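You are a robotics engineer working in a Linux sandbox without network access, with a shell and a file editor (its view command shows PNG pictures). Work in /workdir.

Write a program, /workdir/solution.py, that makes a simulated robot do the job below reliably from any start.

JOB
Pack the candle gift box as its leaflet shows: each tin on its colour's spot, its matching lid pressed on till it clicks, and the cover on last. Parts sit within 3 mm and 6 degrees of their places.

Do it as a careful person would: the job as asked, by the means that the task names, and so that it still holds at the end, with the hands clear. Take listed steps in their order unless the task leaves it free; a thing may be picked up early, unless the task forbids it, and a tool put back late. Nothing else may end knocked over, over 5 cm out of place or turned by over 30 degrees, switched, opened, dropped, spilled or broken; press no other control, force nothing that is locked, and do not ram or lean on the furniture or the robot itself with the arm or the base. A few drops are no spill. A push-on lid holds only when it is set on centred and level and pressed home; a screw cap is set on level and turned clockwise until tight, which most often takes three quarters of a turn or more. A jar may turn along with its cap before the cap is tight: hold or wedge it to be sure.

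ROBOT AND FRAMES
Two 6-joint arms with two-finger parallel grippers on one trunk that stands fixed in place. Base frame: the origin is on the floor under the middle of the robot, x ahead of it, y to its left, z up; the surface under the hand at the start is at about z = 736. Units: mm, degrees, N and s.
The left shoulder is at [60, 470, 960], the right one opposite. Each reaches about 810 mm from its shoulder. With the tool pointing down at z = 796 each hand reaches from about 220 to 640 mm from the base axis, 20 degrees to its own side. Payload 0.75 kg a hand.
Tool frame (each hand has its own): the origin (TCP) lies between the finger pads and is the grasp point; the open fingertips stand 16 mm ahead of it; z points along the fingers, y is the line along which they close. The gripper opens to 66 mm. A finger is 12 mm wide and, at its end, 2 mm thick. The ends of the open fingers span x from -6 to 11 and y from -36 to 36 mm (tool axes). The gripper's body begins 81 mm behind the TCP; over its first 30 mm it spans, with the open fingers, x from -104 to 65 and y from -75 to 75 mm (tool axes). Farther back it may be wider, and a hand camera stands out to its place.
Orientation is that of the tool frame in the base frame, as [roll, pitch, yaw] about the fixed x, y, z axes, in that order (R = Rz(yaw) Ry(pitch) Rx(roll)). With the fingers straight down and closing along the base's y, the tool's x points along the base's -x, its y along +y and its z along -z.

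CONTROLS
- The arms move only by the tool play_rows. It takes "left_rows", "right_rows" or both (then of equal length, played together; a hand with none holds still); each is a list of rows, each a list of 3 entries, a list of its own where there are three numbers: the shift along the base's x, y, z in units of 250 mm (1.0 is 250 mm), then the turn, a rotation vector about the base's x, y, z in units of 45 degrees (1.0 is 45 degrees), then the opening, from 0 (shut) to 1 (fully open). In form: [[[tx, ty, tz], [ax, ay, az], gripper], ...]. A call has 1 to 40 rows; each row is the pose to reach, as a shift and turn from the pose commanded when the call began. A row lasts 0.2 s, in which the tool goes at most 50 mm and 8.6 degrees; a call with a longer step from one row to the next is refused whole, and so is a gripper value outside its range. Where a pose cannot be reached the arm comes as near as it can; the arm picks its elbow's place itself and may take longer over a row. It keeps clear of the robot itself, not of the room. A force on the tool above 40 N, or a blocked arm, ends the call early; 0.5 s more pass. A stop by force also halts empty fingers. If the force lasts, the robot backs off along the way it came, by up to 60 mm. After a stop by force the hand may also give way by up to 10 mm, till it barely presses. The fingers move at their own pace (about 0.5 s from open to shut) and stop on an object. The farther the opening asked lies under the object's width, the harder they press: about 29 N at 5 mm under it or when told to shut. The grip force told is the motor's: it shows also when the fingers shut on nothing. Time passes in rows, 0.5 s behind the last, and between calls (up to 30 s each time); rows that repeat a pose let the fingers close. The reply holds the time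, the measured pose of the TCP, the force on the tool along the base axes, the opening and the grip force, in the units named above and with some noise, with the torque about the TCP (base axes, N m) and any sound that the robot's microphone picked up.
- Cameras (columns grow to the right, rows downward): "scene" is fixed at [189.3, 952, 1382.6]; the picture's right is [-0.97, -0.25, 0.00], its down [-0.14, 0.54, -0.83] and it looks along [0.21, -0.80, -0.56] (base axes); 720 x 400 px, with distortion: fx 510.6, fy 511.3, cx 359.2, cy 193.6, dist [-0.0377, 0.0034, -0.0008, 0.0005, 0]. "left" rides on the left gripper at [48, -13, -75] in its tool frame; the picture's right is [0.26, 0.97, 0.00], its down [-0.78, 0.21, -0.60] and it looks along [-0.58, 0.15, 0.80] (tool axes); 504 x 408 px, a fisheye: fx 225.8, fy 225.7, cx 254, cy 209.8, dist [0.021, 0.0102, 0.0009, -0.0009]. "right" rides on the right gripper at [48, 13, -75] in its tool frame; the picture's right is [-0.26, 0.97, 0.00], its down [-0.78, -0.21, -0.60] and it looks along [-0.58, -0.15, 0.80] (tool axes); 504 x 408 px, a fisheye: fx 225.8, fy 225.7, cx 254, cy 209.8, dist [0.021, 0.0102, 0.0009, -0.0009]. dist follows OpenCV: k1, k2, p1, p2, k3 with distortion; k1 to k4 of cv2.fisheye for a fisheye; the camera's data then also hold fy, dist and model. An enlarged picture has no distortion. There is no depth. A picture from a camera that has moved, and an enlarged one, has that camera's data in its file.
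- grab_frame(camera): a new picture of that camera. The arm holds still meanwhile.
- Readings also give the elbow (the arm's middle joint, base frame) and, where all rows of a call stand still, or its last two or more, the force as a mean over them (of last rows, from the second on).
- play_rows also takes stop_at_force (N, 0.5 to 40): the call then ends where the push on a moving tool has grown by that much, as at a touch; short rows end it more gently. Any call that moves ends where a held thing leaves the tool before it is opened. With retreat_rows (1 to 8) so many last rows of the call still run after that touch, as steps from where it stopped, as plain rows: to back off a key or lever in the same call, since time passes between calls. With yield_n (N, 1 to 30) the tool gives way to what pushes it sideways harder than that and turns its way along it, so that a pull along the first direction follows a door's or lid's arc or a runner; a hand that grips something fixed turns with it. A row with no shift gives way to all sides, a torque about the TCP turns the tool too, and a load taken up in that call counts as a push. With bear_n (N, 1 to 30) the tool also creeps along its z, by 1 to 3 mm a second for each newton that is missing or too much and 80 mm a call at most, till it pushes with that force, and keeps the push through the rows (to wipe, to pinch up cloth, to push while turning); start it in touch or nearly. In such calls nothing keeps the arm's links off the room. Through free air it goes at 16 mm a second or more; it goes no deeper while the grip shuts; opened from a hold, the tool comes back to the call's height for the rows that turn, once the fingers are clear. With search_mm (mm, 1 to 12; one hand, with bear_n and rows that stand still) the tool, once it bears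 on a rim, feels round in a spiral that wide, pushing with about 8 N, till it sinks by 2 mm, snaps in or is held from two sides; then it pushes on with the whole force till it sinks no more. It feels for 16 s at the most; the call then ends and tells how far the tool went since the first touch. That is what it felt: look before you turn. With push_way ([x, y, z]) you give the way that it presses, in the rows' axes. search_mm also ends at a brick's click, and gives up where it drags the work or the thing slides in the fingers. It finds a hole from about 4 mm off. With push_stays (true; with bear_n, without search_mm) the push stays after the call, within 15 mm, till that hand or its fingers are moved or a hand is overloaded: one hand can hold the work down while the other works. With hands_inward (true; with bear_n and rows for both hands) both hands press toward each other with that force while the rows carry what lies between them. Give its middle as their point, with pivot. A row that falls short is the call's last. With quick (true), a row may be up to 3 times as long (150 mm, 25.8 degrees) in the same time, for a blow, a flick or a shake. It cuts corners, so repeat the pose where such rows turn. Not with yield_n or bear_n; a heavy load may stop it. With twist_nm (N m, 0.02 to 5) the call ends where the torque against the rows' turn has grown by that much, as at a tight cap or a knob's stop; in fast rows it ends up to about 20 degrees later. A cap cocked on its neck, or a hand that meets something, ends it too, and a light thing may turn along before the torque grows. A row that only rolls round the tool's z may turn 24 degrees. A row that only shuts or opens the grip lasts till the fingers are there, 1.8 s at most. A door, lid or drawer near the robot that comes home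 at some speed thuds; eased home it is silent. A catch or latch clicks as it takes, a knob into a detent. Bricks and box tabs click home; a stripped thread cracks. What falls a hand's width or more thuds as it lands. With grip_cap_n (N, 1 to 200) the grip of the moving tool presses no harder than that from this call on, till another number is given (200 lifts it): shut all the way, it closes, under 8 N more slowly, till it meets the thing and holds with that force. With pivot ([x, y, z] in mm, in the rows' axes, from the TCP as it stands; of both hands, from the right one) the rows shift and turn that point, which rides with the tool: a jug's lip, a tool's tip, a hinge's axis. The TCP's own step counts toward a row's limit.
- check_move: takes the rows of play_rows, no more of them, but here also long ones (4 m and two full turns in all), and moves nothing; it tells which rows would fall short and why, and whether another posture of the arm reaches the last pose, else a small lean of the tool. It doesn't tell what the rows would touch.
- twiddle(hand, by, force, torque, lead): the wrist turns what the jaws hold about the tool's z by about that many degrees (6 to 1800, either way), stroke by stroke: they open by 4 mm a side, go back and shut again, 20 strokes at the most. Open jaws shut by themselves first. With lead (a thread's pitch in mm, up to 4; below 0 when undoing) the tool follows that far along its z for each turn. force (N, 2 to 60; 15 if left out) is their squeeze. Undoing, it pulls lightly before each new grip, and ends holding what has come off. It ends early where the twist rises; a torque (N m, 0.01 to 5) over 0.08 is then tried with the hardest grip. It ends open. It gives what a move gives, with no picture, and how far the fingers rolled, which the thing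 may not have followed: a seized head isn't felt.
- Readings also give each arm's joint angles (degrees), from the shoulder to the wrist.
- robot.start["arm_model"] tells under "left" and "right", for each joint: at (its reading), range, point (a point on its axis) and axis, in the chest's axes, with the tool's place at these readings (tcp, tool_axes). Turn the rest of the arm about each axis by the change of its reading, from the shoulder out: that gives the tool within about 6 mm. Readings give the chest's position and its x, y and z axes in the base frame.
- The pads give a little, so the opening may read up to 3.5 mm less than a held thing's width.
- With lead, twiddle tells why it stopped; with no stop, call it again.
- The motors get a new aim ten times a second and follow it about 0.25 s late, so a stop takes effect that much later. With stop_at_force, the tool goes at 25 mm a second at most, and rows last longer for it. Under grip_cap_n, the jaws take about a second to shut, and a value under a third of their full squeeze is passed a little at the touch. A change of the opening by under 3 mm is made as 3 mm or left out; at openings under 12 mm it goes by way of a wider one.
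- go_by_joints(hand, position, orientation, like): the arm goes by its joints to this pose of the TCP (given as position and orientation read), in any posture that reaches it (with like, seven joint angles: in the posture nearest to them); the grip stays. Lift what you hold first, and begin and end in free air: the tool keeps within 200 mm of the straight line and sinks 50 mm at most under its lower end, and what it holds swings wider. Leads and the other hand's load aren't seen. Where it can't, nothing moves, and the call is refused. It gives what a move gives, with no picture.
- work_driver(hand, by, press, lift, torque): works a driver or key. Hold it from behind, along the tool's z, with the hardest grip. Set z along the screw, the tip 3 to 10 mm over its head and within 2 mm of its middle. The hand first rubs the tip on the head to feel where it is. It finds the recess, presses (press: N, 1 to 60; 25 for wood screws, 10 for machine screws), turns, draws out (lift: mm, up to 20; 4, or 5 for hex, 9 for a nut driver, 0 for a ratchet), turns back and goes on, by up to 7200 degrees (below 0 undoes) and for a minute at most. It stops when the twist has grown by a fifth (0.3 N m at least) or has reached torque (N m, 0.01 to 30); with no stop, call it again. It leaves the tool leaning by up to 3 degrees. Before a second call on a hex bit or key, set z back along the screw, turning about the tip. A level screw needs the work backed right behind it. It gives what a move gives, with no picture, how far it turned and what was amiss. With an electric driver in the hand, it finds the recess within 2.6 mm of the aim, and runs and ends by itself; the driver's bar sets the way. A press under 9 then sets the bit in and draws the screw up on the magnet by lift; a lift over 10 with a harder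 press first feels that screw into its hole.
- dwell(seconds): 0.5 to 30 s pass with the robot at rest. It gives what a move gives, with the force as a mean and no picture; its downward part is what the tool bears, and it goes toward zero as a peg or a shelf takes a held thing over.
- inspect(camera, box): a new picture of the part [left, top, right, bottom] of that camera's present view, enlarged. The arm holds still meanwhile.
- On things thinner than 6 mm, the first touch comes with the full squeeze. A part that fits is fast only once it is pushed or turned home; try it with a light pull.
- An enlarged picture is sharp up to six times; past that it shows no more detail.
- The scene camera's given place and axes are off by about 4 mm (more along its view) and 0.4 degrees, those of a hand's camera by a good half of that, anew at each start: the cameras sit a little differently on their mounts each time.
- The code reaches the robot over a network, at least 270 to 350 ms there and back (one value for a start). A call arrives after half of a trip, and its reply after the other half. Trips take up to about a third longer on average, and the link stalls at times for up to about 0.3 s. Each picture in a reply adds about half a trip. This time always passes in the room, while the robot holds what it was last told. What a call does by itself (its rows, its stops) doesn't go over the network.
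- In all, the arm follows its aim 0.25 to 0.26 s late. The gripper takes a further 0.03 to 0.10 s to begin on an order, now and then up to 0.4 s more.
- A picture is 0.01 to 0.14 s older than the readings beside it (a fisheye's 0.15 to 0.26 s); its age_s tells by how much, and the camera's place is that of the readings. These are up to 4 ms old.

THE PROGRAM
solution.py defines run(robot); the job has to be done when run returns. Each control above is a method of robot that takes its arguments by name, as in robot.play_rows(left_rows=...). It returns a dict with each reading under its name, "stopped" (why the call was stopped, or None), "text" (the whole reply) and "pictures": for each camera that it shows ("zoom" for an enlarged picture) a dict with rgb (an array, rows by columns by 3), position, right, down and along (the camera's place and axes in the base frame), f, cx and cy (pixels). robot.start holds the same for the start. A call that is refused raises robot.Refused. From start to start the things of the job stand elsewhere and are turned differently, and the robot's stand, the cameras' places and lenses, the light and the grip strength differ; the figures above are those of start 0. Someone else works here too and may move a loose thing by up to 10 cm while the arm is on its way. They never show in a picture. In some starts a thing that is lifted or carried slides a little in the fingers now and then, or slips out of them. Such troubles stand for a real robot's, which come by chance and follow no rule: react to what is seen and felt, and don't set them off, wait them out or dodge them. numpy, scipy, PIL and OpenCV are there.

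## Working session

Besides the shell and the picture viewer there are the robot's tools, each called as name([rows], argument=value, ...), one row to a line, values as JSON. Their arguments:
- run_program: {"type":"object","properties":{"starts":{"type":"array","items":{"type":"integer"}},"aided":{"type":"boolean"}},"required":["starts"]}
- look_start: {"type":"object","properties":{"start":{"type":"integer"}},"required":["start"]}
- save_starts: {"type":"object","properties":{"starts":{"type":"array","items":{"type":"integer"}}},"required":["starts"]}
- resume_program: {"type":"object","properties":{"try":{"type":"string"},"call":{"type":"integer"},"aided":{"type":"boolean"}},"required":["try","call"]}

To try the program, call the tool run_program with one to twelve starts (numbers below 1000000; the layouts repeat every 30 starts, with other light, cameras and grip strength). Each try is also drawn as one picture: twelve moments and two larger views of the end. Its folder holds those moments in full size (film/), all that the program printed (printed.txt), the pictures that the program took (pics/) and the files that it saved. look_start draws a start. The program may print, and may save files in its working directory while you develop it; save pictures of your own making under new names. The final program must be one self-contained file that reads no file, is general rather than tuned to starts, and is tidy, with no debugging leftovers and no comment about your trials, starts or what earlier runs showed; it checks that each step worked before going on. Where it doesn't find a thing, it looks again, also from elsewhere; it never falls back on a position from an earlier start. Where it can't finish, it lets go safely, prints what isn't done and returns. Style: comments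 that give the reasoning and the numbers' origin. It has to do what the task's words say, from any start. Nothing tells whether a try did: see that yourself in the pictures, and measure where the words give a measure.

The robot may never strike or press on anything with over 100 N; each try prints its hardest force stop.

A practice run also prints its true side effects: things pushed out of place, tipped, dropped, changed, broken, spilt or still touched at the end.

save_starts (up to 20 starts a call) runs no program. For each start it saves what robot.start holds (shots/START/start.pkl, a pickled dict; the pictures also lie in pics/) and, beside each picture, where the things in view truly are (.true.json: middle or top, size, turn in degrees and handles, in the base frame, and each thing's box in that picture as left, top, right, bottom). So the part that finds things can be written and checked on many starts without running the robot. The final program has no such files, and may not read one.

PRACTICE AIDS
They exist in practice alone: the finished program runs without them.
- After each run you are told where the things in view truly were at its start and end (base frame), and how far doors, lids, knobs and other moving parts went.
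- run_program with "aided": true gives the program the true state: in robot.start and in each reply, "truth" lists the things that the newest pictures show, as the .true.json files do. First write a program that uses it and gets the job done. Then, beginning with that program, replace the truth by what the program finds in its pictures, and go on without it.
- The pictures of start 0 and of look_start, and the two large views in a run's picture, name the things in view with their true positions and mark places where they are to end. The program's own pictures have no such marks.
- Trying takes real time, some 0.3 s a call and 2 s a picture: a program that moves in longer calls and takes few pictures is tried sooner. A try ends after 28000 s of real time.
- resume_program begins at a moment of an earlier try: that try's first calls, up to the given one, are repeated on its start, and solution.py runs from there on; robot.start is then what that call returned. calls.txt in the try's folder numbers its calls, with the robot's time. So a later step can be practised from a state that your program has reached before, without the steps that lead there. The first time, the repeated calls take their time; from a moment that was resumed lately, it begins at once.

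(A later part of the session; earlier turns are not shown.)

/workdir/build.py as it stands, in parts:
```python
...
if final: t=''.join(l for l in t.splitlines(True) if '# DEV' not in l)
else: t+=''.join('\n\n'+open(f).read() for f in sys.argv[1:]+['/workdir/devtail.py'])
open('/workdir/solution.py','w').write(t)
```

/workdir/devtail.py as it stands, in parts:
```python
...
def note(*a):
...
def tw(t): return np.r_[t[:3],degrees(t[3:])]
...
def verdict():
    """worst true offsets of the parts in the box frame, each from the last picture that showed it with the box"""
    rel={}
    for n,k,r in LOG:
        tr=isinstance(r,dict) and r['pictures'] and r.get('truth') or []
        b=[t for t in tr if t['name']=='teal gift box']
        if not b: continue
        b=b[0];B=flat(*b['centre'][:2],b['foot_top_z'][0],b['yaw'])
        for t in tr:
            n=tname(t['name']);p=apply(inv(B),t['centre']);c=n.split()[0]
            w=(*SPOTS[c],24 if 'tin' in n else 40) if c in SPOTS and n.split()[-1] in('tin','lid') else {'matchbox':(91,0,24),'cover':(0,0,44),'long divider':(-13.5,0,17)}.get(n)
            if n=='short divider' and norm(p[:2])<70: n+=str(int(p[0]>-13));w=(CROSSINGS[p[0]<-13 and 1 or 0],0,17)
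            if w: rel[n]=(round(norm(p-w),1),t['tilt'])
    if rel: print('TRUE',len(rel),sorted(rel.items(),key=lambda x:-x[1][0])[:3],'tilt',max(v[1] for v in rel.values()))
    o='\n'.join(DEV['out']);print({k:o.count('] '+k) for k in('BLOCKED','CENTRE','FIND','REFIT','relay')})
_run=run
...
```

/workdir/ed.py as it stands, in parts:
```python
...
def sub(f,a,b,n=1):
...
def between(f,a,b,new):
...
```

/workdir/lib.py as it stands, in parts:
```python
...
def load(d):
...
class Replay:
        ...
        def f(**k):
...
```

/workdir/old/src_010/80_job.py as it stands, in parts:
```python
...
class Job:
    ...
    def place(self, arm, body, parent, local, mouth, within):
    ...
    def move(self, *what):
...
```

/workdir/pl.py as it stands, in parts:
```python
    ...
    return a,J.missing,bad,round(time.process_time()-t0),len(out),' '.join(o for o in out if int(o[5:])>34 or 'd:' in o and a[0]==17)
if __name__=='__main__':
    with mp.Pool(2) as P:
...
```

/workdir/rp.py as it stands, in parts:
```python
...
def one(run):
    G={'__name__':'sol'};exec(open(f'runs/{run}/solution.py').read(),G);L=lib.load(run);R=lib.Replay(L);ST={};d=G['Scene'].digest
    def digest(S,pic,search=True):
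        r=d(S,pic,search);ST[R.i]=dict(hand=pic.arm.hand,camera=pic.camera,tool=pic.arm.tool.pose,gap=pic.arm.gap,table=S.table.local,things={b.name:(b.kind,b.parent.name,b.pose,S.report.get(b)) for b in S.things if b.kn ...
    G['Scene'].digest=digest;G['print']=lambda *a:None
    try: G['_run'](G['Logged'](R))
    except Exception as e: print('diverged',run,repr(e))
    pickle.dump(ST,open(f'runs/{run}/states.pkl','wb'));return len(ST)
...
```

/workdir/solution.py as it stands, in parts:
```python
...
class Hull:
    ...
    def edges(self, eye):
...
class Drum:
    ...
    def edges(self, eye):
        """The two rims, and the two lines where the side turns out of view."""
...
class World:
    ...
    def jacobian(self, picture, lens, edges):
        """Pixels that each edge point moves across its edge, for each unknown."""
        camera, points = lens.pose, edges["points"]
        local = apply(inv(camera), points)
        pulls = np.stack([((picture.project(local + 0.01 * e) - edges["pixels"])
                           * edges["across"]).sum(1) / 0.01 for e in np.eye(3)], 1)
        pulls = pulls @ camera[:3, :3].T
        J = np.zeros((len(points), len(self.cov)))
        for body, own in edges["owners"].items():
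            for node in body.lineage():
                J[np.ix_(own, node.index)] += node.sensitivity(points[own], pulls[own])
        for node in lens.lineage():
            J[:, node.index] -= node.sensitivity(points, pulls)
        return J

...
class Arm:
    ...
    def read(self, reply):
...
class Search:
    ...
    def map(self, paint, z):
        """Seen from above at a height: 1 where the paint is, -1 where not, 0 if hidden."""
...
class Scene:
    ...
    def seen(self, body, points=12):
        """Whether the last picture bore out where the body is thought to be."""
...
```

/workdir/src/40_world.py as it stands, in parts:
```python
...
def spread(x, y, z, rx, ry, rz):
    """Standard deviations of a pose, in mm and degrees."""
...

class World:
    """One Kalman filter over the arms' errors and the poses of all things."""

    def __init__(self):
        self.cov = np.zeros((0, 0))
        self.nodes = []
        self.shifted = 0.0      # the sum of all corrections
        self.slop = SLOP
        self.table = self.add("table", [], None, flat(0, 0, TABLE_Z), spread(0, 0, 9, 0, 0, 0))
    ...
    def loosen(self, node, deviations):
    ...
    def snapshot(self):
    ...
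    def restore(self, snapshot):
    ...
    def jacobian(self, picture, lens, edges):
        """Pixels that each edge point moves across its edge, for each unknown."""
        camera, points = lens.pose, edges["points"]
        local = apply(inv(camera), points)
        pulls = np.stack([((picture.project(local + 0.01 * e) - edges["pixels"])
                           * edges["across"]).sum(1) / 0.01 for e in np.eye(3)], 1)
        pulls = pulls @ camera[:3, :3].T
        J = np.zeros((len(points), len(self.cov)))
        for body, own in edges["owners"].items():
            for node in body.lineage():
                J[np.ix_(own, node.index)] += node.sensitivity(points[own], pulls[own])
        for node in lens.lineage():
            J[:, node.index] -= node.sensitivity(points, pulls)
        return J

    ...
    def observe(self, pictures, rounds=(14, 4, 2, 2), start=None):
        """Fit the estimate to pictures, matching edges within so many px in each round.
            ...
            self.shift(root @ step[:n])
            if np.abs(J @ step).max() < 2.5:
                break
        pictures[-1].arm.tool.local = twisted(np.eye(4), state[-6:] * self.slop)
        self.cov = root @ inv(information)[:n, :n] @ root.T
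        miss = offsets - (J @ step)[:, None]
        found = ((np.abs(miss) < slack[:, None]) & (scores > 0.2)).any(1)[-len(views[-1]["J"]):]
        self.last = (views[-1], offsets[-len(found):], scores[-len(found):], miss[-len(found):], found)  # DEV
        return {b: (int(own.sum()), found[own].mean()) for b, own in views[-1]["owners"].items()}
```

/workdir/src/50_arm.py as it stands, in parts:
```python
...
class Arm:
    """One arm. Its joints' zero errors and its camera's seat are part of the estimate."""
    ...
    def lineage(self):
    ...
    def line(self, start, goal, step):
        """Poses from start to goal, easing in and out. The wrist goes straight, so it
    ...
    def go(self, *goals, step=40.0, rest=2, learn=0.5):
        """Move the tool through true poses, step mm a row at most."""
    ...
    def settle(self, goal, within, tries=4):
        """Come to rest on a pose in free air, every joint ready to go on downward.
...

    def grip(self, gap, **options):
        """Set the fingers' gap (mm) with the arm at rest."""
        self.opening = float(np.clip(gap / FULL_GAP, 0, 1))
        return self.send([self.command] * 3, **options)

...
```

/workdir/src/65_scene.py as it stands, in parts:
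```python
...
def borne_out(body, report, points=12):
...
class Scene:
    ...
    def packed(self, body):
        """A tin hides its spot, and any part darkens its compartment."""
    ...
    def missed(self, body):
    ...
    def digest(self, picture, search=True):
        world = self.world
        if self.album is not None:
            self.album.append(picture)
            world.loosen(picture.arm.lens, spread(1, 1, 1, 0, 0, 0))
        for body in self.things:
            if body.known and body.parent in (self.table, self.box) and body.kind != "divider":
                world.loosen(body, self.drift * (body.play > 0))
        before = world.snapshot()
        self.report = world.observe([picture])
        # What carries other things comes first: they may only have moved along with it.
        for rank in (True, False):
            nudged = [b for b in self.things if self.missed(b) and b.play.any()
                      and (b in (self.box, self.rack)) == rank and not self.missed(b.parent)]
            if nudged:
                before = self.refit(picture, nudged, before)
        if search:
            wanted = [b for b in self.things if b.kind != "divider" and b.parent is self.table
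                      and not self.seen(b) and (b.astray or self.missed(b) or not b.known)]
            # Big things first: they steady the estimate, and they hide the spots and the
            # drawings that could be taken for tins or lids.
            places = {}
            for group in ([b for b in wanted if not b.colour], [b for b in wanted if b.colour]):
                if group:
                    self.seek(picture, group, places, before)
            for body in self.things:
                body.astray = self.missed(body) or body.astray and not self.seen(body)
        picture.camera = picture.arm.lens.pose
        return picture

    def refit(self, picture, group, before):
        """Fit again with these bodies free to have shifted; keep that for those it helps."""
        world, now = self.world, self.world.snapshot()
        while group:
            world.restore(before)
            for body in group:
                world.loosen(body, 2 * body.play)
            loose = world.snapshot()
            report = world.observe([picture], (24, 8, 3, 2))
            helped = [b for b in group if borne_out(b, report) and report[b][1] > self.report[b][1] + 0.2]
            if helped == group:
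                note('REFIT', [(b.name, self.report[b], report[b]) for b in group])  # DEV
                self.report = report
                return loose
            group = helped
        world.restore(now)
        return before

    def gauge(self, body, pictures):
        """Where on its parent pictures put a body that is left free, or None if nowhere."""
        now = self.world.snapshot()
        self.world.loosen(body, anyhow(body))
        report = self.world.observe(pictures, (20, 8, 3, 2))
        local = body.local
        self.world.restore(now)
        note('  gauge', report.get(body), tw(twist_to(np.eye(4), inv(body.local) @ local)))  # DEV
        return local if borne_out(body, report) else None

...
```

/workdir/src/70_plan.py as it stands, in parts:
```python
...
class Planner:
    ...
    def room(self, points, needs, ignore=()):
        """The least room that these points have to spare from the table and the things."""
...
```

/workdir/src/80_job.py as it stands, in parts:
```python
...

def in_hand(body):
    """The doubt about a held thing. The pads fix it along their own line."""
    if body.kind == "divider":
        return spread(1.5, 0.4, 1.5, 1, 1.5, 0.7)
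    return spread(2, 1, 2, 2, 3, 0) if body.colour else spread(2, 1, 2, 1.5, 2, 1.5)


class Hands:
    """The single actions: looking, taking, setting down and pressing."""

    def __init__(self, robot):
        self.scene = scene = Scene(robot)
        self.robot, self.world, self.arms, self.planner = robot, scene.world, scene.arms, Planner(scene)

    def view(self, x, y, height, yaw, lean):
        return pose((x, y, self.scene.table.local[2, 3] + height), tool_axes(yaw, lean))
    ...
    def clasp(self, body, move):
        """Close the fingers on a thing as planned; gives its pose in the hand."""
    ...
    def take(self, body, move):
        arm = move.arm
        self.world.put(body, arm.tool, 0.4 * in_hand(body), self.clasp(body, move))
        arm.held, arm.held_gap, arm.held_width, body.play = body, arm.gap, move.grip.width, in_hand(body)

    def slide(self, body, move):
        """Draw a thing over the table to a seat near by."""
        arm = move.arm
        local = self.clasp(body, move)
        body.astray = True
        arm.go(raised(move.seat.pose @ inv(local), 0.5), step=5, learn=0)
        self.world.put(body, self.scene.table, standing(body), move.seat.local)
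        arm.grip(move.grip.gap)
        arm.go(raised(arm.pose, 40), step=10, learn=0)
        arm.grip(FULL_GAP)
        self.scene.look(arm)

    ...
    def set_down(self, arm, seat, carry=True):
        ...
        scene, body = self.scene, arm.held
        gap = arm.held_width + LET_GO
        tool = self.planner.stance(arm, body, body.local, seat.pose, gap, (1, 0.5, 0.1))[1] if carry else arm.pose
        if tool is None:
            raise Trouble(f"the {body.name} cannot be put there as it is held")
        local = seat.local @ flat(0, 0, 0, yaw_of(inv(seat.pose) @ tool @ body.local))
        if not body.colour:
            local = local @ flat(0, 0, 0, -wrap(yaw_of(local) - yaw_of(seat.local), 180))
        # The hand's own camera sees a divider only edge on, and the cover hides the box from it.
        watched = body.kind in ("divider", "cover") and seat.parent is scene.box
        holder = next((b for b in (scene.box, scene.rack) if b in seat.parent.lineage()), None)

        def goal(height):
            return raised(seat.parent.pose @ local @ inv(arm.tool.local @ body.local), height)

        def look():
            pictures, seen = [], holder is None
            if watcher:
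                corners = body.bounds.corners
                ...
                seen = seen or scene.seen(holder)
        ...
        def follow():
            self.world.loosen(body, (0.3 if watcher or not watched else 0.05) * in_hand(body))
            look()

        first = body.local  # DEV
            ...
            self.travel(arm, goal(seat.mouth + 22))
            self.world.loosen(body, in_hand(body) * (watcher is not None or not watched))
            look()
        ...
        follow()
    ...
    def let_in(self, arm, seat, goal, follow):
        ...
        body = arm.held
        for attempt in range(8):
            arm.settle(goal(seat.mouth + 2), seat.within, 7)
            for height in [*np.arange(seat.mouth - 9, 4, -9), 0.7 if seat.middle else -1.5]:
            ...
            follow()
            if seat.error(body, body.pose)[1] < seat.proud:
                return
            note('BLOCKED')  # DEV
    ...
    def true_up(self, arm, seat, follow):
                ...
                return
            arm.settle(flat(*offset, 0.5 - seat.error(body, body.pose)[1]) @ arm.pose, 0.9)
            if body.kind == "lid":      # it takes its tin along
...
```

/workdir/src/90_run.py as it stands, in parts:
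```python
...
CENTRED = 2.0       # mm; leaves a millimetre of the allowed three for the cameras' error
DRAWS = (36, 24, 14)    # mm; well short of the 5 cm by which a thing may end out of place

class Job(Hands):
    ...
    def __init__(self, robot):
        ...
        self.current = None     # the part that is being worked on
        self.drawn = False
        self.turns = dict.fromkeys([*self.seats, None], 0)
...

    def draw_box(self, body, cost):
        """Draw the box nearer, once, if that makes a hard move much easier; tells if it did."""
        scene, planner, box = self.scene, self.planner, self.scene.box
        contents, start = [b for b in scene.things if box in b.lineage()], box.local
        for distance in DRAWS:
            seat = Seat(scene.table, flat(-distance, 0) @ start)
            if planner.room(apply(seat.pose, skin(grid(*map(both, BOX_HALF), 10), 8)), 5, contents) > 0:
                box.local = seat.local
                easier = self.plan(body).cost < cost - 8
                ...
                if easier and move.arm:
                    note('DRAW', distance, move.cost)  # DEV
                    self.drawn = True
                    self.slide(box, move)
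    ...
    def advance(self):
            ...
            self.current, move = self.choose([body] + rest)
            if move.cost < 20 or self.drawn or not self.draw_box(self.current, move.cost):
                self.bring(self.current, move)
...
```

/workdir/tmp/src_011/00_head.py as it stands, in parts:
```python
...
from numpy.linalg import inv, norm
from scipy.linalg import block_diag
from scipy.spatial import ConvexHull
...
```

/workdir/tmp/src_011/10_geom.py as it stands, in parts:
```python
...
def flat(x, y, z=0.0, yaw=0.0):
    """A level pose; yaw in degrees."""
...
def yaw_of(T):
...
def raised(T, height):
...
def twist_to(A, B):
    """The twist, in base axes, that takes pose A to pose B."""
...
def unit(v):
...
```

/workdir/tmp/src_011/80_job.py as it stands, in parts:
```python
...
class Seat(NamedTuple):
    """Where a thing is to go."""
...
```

```bash
cd /workdir && cat > rp2.py <<'E'
"""replay, logging share and weakest-direction share against the true error"""
import sys,pickle,multiprocessing as mp,numpy as np,scipy.linalg as sl
import lib
def one(run):
    G={'__name__':'sol'};exec(open(f'runs/{run}/solution.py').read().replace('        J = np.zeros((len(points), len(self.cov)))','        edges["pulls"]=pulls;J = np.zeros((len(points), len(self.cov)))'),G);L=lib.load(run);R=lib.Replay(L);O=[];d=G['Scene'].digest
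    def digest(S,pic,search=True):
        r=d(S,pic,search);e,_,_,_,found=S.world.last;tr=G['DEV']['truth']
        er={b:G['apply'](b.pose,b.middle*(0,0,1))[:2]-tr[b.name]['centre'][:2] for b in S.things if b.known and b.name in tr and S.seen(b)}
        for b,own in e['owners'].items():
            if b in S.things and own.sum()>=12 and R.i>30 and len(er)>2:
                u=G['unit'](e['pulls'][own,:2]);f=found[own];s=f.mean()
                w=sl.eigh(u[f].T@u[f]+3*s*np.eye(2),u.T@u+3*np.eye(2),eigvals_only=True)[0]
                O.append((b.kind,b.parent.name.split()[-1],pic.k is None,own.sum(),s,w,np.linalg.norm(er[b]-np.median(list(er.values()),0)) if b in er else 0,run,R.i))
        return r
    G['Scene'].digest=digest;G['print']=lambda *a:None
    try: G['_run'](G['Logged'](R))
    except Exception as e: print('diverged',run,R.i,repr(e))
    return O
if __name__=='__main__':
    with mp.Pool(2) as P: O=sum(P.map(one,sys.argv[1:]),[])
    pickle.dump(O,open('tmp/weak.pkl','wb'))
    for k in sorted({(*o[:3],o[6]>4) for o in O}):
        v=np.array([o[4:6] for o in O if (*o[:3],o[6]>4)==k and o[3]>=25])
        if len(v)>2: print(*k,len(v),np.percentile(v[:,0],[2,10,50]).round(2),np.percentile(v[:,1],[2,10,50,90]).round(2))
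E
time python rp2.py 014_start1 014_start13 014_start6 014_start8
```

```text
diverged 014_start13 211 AssertionError((211, 'play_rows'))
diverged 014_start6 350 AssertionError((350, 'play_rows'))
diverged 014_start1 366 AssertionError((366, 'grab_frame'))
diverged 014_start8 368 AssertionError((368, 'play_rows'))
box table False False 218 [0.63 0.74 0.86] [0.49 0.67 0.83 0.91]
box table False True 16 [0.86 0.88 0.96] [0.77 0.84 0.92 0.98]
box table True False 50 [0.9  0.91 0.94] [0.86 0.88 0.93 0.97]
cover table False False 105 [0.83 0.86 0.95] [0.72 0.81 0.93 0.98]
cover table False True 40 [0.7  0.89 0.97] [0.61 0.83 0.96 0.98]
cover table True False 38 [0.73 0.87 0.97] [0.66 0.79 0.95 0.98]
cover table True True 11 [0.68 0.86 0.96] [0.53 0.77 0.94 0.97]
divider box False False 282 [0.41 0.59 0.79] [0.4  0.55 0.75 0.9 ]
divider box False True 3 [0.66 0.69 0.82] [0.52 0.54 0.65 0.72]
divider box True False 60 [0.83 0.85 0.91] [0.6  0.67 0.83 0.93]
divider palm False False 38 [0.56 0.59 0.8 ] [0.34 0.46 0.6  0.79]
divider palm True False 38 [0.67 0.72 0.84] [0.58 0.62 0.71 0.92]
divider rack False False 39 [0.46 0.5  0.55] [0.38 0.47 0.53 0.7 ]
leaflet table False False 227 [0.   0.   0.17] [0.   0.   0.02 0.34]
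leaflet table True False 28 [0. 0. 0.] [0.   0.   0.   0.02]
lid table False False 350 [0.74 0.9  1.  ] [0.58 0.83 1.   1.  ]
lid table False True 9 [0.7  0.93 1.  ] [0.65 0.92 1.   1.  ]
lid table True False 10 [0.91 0.93 1.  ] [0.85 0.88 1.   1.  ]
matchbox table False False 58 [0.16 0.91 0.98] [0.14 0.85 0.97 1.  ]
matchbox table False True 14 [0.48 0.52 0.54] [0.08 0.1  0.2  0.27]
matchbox table True False 6 [0.96 0.96 0.99] [0.94 0.94 0.98 1.  ]
rack table False False 58 [0.51 0.69 0.94] [0.31 0.61 0.93 0.99]
rack table True False 4 [0.81 0.84 0.93] [0.78 0.81 0.92 0.96]
tin box False False 213 [0.55 0.66 0.76] [0.47 0.56 0.69 0.83]
tin palm False False 94 [0.65 0.7  0.79] [0.55 0.64 0.74 0.85]
tin table False False 360 [0.31 0.62 0.81] [0.17 0.46 0.7  0.87]
tin table False True 17 [0.52 0.69 0.83] [0.4  0.6  0.78 0.89]
real	3m39.722s
user	7m0.552s
sys	0m1.172s
```

```bash
cd /workdir && python - <<'E'
from ed import *
sub('00_head.py','import block_diag','import block_diag, eigvalsh')
sub('40_world.py','        pulls = pulls @ camera[:3, :3].T\n','        pulls = edges["pulls"] = pulls @ camera[:3, :3].T\n')
sub('40_world.py','''        return {b: (int(own.sum()), found[own].mean()) for b, own in views[-1]["owners"].items()}''','''        return {b: (int(own.sum()), share_found(found[own], views[-1]["pulls"][own]))
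                for b, own in views[-1]["owners"].items()}''')
sub('40_world.py','''class World:''','''def share_found(found, pulls):
    """The share of a body's edge points that were found.

    A long thing that has moved lengthwise still has its long edges in place, so the
    share may be little more than that of the edges across its worst direction.
    """
    ways, few = unit(pulls[:, :2]), 3 * np.eye(2)
    worst = eigvalsh(ways[found].T @ ways[found] + found.mean() * few, ways.T @ ways + few)[0]
    return min(found.mean(), 1.35 * worst)


class World:''')
# refit: a second, wider try
between('65_scene.py','    def refit(','    def gauge','''    def refit(self, picture, group, before, freedom):
        """Fit again with these bodies free to have shifted; keep that for those it helps."""
        world, now = self.world, self.world.snapshot()
        while group:
            world.restore(before)
            for body in group:
                world.loosen(body, freedom * body.play)
            loose = world.snapshot()
            report = world.observe([picture], (12 * freedom, 8, 3, 2))
            helped = [b for b in group if borne_out(b, report) and report[b][1] > self.report[b][1] + 0.2]
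            if helped == group:
                note('REFIT', freedom, [(b.name, self.report[b], report[b]) for b in group])  # DEV
                self.report = report
                return loose
            group = helped
        world.restore(now)
        return before

''')
sub('65_scene.py','''                before = self.refit(picture, nudged, before)
''','''                before = self.refit(picture, nudged, before, 2)
        slid = [arm.held for arm in self.arms.values() if self.missed(arm.held)]
        before = self.refit(picture, slid, before, 4)
''')
# gentle edging
sub('50_arm.py','''    def grip(self, gap''','''    def edge(self, goal, within, tries=6):
        """Creep the last millimetres to a pose where there is no room to take a run-up."""
        for _ in range(tries):
            self.go(goal, learn=0.4)
            error = twist_to(self.pose, goal)
            note('  edge', tw(error), self.force)  # DEV
            if norm(error[:2]) < within and error[2] > -2 * within:
                return

    def grip(self, gap''')
sub('80_job.py','arm.settle(flat(*offset,','arm.edge(flat(*offset,')
between('80_job.py','def in_hand','class Hands','''def in_hand(body, watched=True):
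    """The doubt about a held thing; the pads fix it along their own line.

    The hand's own camera cannot tell a thing's tilt, and sees a divider only edge on.
    Unless the other hand watches, it is best to trust the grip in these.
    """
    if body.kind == "divider":
        return spread(1.5, 0.4, 1.5, 1, 1.5, 0.7) * (1 if watched else 0.1)
    return spread(2, 1, 2, *((1.5, 2.5) if watched else (0.4, 0.4)), 0 if body.colour else 1.5)


''')
sub('80_job.py','0.4 * in_hand(body), self.clasp','0.4 * in_hand(body, not body.colour), self.clasp')
sub('80_job.py','''        # The hand's own camera sees a divider only edge on, and the cover hides the box from it.
        watched = body.kind in ("divider", "cover") and seat.parent is scene.box
        holder = next((b for b in (scene.box, scene.rack) if b in seat.parent.lineage()), None)
''','''        holder = next((b for b in (scene.box, scene.rack) if b in seat.parent.lineage()), None)
        # Lids and the cover hide their seats from the hand's own camera. Tins have room to spare.
        watched = holder is scene.box and body.kind not in ("tin", "candle")
''')
sub('80_job.py','(0.3 if watcher or not watched else 0.05) * in_hand(body))','0.3 * in_hand(body, watcher))')
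sub('80_job.py','in_hand(body) * (watcher is not None or not watched))','in_hand(body, watcher))')
sub('80_job.py','''        local = self.clasp(body, move)
        body.astray = True
        arm.go(raised(move.seat.pose @ inv(local), 0.5), step=5, learn=0)
''','''        self.clasp(body, move)
        body.astray = True
        arm.go(flat(*(move.seat.pose - body.pose)[:2, 3], 0.5) @ arm.pose, step=5, learn=0)
''')
sub('80_job.py','''        for attempt in range(8):
''','''        for attempt in range(8 if body.kind == "divider" else 4):
''')
sub('80_job.py','''            if seat.error(body, body.pose)[1] < seat.proud:
''','''            # On the bare table, what stops a thing early can only be its own lowest corner.
            if seat.error(body, body.pose)[1] < seat.proud + 6 * attempt * (seat.parent is self.scene.table):
''')
between('90_run.py','    def draw_box(','            if planner.room(','''    def draw_box(self, body, cost):
        """Draw the box nearer if that makes a hard move much easier; tells if it did."""
        scene, planner, box = self.scene, self.planner, self.scene.box
        contents, start = [b for b in scene.things if box in b.lineage()], box.local
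        home = start[:2, 3] if self.box_home is None else self.box_home
        for shift in DRAWS:
            seat = Seat(scene.table, flat(*home + shift, 0, yaw_of(start)))
''')
sub('90_run.py',"note('DRAW', distance,","note('DRAW', shift,")
sub('90_run.py','self.drawn = True','self.box_home = home')
sub('90_run.py','self.drawn = False','self.box_home = None    # where the box stood before it was first drawn')
sub('90_run.py',' or self.drawn or ',' or ')
sub('90_run.py','DRAWS = (36, 24, 14)    # mm; well short of the 5 cm by which a thing may end out of place','''# Shifts of the box (mm), all well short of the 5 cm by which a thing may end out of place.
DRAWS = ((-33, 8), (-22, 22), (-22, -22), (-18, 0), (0, 28))''')
t=open('devtail.py').read().replace("'REFIT','relay')","'REFIT','DRAW')");open('devtail.py','w').write(t)
E
python build.py; python -c "import solution"
```

```text
(no output)
```

run_program(starts=[1,17,10,12], aided=true)

```text
start 1: the program ran to its end; ended at 1395 s after 744 calls; force stops 0; side effects: none; picture: runs/015_start1/film.png
truly, at the start (base frame, mm): teal gift box middle [499.0, 121.0, 753.0], turned -93.0 degrees; long divider middle [406.0, 379.0, 755.0], turned -98.0 degrees; short divider middle [370.0, 384.0, 755.0], turned -98.0 degrees; short divider middle [334.0, 389.0, 755.0], turned -98.0 degrees; purple candle tin middle [618.0, -133.0, 757.0], turned -146.0 degrees; pink candle tin middle [396.0, -206.0, 757.0], turned -116.0 degrees; yellow candle tin middle [616.0, -227.0, 757.0], turned -92.0 degrees; green candle tin middle [505.0, -126.0, 757.0], turned -81.0 degrees; blue candle tin middle [509.0, -44.0, 757.0], turned -63.0 degrees; orange candle tin middle [485.0, -218.0, 757.0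], turned -51.0 degrees; long matchbox middle [383.0, 191.0, 757.0], turned -68.0 degrees; teal box cover middle [514.0, 376.0, 765.0], turned -92.0 degrees; purple tin lid middle [304.0, -20.0, 743.0], turned -100.0 degrees; pink tin lid middle [401.0, -112.0, 743.0], turned -90.0 degrees; yellow tin lid middle [305.0, -188.0, 743.0], turned -97.0 degrees; green tin lid middle [386.0, 69.0, 743.0], turned -101.0 degrees
truly, at the end (base frame, mm): teal gift box middle [501.0, 119.0, 753.0], turned -93.0 degrees; teal box cover middle [501.0, 119.0, 780.0], turned -92.0 degrees; mould tube middle [288.0, -351.0, 771.0], turned -93.0 degrees; mould tube middle [365.0, -355.0, 771.0], turned -93.0 degrees; red tip plug middle [284.0, -429.0, 747.0], turned -93.0 degrees; red tip plug middle [361.0, -433.0, 747.0], turned -93.0 degrees; divider rack middle [367.0, 385.0, 743.0], turned -97.0 degrees; red candle middle [265.0, 617.0, 796.0], turned -93.0 degrees; mould tube middle [443.0, -359.0, 771.0], turned -93.0 degrees; green candle middle [219.0, 619.0, 796.0], turned -93.0 degrees; brass wing nut middle [261.0, -567.0, 747.0], turned -81.0 degrees; red tip plug middle [439.0, -437.0, 747.0], turned -93.0 degrees; candle rack middle [314.0, 642.0, 746.0], turned -93.0 degrees; mould tube middle [521.0, -363.0, 771.0], turned -93.0 degrees; brass candle cup middle [268.0, 673.0, 757.0], turned -93.0 degrees; mould stand middle [348.0, -641.0, 793.0], turned -93.0 degrees
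Setback: the green tin is not where it was
Setback: the purple lid does not sit right
The gift box is packed.
TRUE 16 [('blue lid', (173.8, 0)), ('blue tin', (1.8, 0)), ('purple tin', (1.7, 0))] tilt 0
{'BLOCKED': 1, 'CENTRE': 1, 'FIND': 8, 'REFIT': 2, 'DRAW': 0}

start 17: the program ran to its end; ended at 1494 s after 755 calls; force stops 0; side effects: none; picture: runs/015_start17/film.png
truly, at the start (base frame, mm): teal gift box middle [564.0, -6.0, 757.0], turned -80.0 degrees; long divider middle [493.0, 239.0, 759.0], turned -85.0 degrees; short divider middle [457.0, 236.0, 759.0], turned -85.0 degrees; short divider middle [421.0, 233.0, 759.0], turned -85.0 degrees; purple candle tin middle [709.0, -243.0, 761.0], turned -125.0 degrees; pink candle tin middle [549.0, -341.0, 761.0], turned -108.0 degrees; yellow candle tin middle [770.0, -322.0, 761.0], turned -80.0 degrees; green candle tin middle [626.0, -250.0, 761.0], turned -74.0 degrees; blue candle tin middle [618.0, -166.0, 761.0], turned -57.0 degrees; orange candle tin middle [643.0, -334.0, 761.0], turned -36.0 degrees; long matchbox middle [433.0, 58.0, 761.0], turned -87.0 degrees; teal box cover middle [597.0, 263.0, 769.0], turned -85.0 degrees; purple tin lid middle [456.0, -184.0, 747.0], turned -90.0 degrees; pink tin lid middle [533.0, -261.0, 747.0], turned -84.0 degrees; yellow tin lid middle [474.0, -361.0, 747.0], turned -85.0 degrees; green tin lid middle [430.0, -52.0, 747.0], turned -77.0 degrees
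truly, at the end (base frame, mm): teal gift box middle [563.0, -7.0, 757.0], turned -78.0 degrees; teal box cover middle [563.0, -7.0, 784.0], turned -78.0 degrees; green candle middle [261.0, 453.0, 800.0], turned -85.0 degrees; red candle middle [307.0, 456.0, 800.0], turned -85.0 degrees; blue candle middle [353.0, 460.0, 800.0], turned -85.0 degrees; candle rack middle [352.0, 488.0, 750.0], turned -85.0 degrees; toadstool stem middle [447.0, 525.0, 779.0], turned -85.0 degrees; mould tube middle [461.0, -499.0, 775.0], turned -85.0 degrees; mould tube middle [539.0, -492.0, 775.0], turned -85.0 degrees; red tip plug middle [468.0, -578.0, 751.0], turned -85.0 degrees; toadstool hat middle [215.0, 677.0, 752.0], turned -85.0 degrees; round marble platter middle [379.0, 691.0, 757.0], turned -85.0 degrees; divider rack middle [458.0, 237.0, 747.0], turned -84.0 degrees; red tip plug middle [546.0, -571.0, 751.0], turned -85.0 degrees; mould tube middle [617.0, -486.0, 775.0], turned -85.0 degrees; brass wing nut middle [465.0, -716.0, 751.0], turned -73.0 degrees
The gift box is packed.
TRUE 15 [('orange tin', (1.7, 0)), ('pink lid', (1.7, 0)), ('yellow lid', (1.7, 0))] tilt 0
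{'BLOCKED': 2, 'CENTRE': 0, 'FIND': 2, 'REFIT': 0, 'DRAW': 0}

start 10: the program ran to its end; ended at 1223 s after 651 calls; force stops 0; side effects: none; picture: runs/015_start10/film.png
truly, at the start (base frame, mm): teal gift box middle [471.0, 208.0, 755.0], turned -85.0 degrees; long divider middle [372.0, 443.0, 757.0], turned -82.0 degrees; short divider middle [336.0, 438.0, 757.0], turned -82.0 degrees; short divider middle [301.0, 432.0, 757.0], turned -82.0 degrees; purple candle tin middle [623.0, -68.0, 759.0], turned -111.0 degrees; pink candle tin middle [433.0, -157.0, 759.0], turned -110.0 degrees; yellow candle tin middle [607.0, -153.0, 759.0], turned -100.0 degrees; green candle tin middle [505.0, -65.0, 759.0], turned -89.0 degrees; blue candle tin middle [541.0, 17.0, 759.0], turned -50.0 degrees; orange candle tin middle [517.0, -152.0, 759.0], turned -42.0 degrees; long matchbox middle [310.0, 241.0, 759.0], turned -98.0 degrees; teal box cover middle [498.0, 445.0, 767.0], turned -87.0 degrees; purple tin lid middle [353.0, 1.0, 745.0], turned -86.0 degrees; pink tin lid middle [434.0, -75.0, 745.0], turned -86.0 degrees; yellow tin lid middle [351.0, -165.0, 745.0], turned -84.0 degrees; green tin lid middle [351.0, 116.0, 745.0], turned -110.0 degrees
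truly, at the end (base frame, mm): teal gift box middle [471.0, 208.0, 755.0], turned -85.0 degrees; teal box cover middle [472.0, 208.0, 782.0], turned -85.0 degrees; divider rack middle [335.0, 437.0, 745.0], turned -81.0 degrees; red tip plug middle [346.0, -392.0, 749.0], turned -87.0 degrees; mould tube middle [341.0, -313.0, 773.0], turned -87.0 degrees; brass wing nut middle [339.0, -530.0, 749.0], turned -75.0 degrees; red tip plug middle [424.0, -387.0, 749.0], turned -87.0 degrees; mould tube middle [419.0, -308.0, 773.0], turned -87.0 degrees; blue candle middle [259.0, 649.0, 798.0], turned -87.0 degrees; yellow candle middle [305.0, 652.0, 798.0], turned -87.0 degrees; red candle middle [213.0, 646.0, 798.0], turned -87.0 degrees; green candle middle [168.0, 644.0, 798.0], turned -87.0 degrees; red tip plug middle [502.0, -383.0, 749.0], turned -87.0 degrees; mould tube middle [497.0, -304.0, 773.0], turned -87.0 degrees; mould stand middle [433.0, -595.0, 795.0], turned -87.0 degrees; candle rack middle [259.0, 677.0, 748.0], turned -87.0 degrees
Setback: no hand gets at the matchbox
Setback: no hand gets at the matchbox
The gift box is packed.
TRUE 15 [('matchbox', (1.3, 0)), ('cover', (1.0, 0)), ('short divider0', (0.9, 0))] tilt 0
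{'BLOCKED': 1, 'CENTRE': 2, 'FIND': 4, 'REFIT': 3, 'DRAW': 0}

start 12: the program ran to its end; ended at 1210 s after 613 calls; force stops 0; side effects: none; picture: runs/015_start12/film.png
truly, at the start (base frame, mm): teal gift box middle [463.0, 197.0, 751.0], turned -90.0 degrees; long divider middle [335.0, 400.0, 753.0], turned -93.0 degrees; short divider middle [299.0, 402.0, 753.0], turned -93.0 degrees; short divider middle [263.0, 403.0, 753.0], turned -93.0 degrees; purple candle tin middle [598.0, -77.0, 755.0], turned -116.0 degrees; pink candle tin middle [390.0, -156.0, 755.0], turned -117.0 degrees; yellow candle tin middle [655.0, -165.0, 755.0], turned -92.0 degrees; green candle tin middle [486.0, -77.0, 755.0], turned -85.0 degrees; blue candle tin middle [487.0, 20.0, 755.0], turned -59.0 degrees; orange candle tin middle [491.0, -158.0, 755.0], turned -44.0 degrees; long matchbox middle [341.0, 206.0, 755.0], turned -106.0 degrees; teal box cover middle [442.0, 433.0, 763.0], turned -90.0 degrees; purple tin lid middle [295.0, 9.0, 741.0], turned -86.0 degrees; pink tin lid middle [412.0, -62.0, 741.0], turned -90.0 degrees; yellow tin lid middle [312.0, -161.0, 741.0], turned -92.0 degrees; green tin lid middle [338.0, 98.0, 741.0], turned -92.0 degrees
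truly, at the end (base frame, mm): teal gift box middle [463.0, 199.0, 751.0], turned -90.0 degrees; teal box cover middle [463.0, 198.0, 778.0], turned -90.0 degrees; mould tube middle [295.0, -312.0, 769.0], turned -89.0 degrees; red tip plug middle [296.0, -391.0, 745.0], turned -89.0 degrees; divider rack middle [294.0, 402.0, 741.0], turned -91.0 degrees; mould tube middle [373.0, -310.0, 769.0], turned -89.0 degrees; red tip plug middle [374.0, -389.0, 745.0], turned -89.0 degrees; brass wing nut middle [283.0, -529.0, 745.0], turned -77.0 degrees; mould tube middle [450.0, -309.0, 769.0], turned -89.0 degrees; red tip plug middle [452.0, -388.0, 745.0], turned -89.0 degrees; yellow candle middle [299.0, 654.0, 794.0], turned -89.0 degrees; blue candle middle [253.0, 653.0, 794.0], turned -89.0 degrees; red candle middle [207.0, 652.0, 794.0], turned -89.0 degrees; mould stand middle [374.0, -597.0, 791.0], turned -89.0 degrees; green candle middle [161.0, 651.0, 794.0], turned -89.0 degrees; mould tube middle [528.0, -308.0, 769.0], turned -89.0 degrees
The gift box is packed.
TRUE 16 [('blue lid', (206.4, 0)), ('green lid', (1.6, 0)), ('purple lid', (1.4, 0))] tilt 0
{'BLOCKED': 0, 'CENTRE': 0, 'FIND': 2, 'REFIT': 2, 'DRAW': 0}
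```

```bash
cd /workdir && wc -l src/*.py && cat build.py && ls runs | tail -20
```

```text
    16 src/00_head.py
   113 src/10_geom.py
    96 src/20_solids.py
   178 src/30_things.py
   281 src/40_world.py
   310 src/50_arm.py
   171 src/60_sight.py
   232 src/65_scene.py
   271 src/70_plan.py
   315 src/80_job.py
   230 src/90_run.py
  2213 total
"""python build.py [final | extra dev files...]"""
import sys,glob,re
final=sys.argv[1:]==['final']
t='\n\n\n'.join(open(f).read().strip('\n') for f in sorted(glob.glob('/workdir/src/*.py')))+'\n'
if final: t=''.join(l for l in t.splitlines(True) if '# DEV' not in l)
else: t+=''.join('\n\n'+open(f).read() for f in sys.argv[1:]+['/workdir/devtail.py'])
open('/workdir/solution.py','w').write(t)
011_start9
012_start1
013_start0
013_start17
013_start3
013_start5
013_start6
013_start7
014_start1
014_start11
014_start13
014_start16
014_start17
014_start6
014_start7
014_start8
015_start1
015_start10
015_start12
015_start17
```

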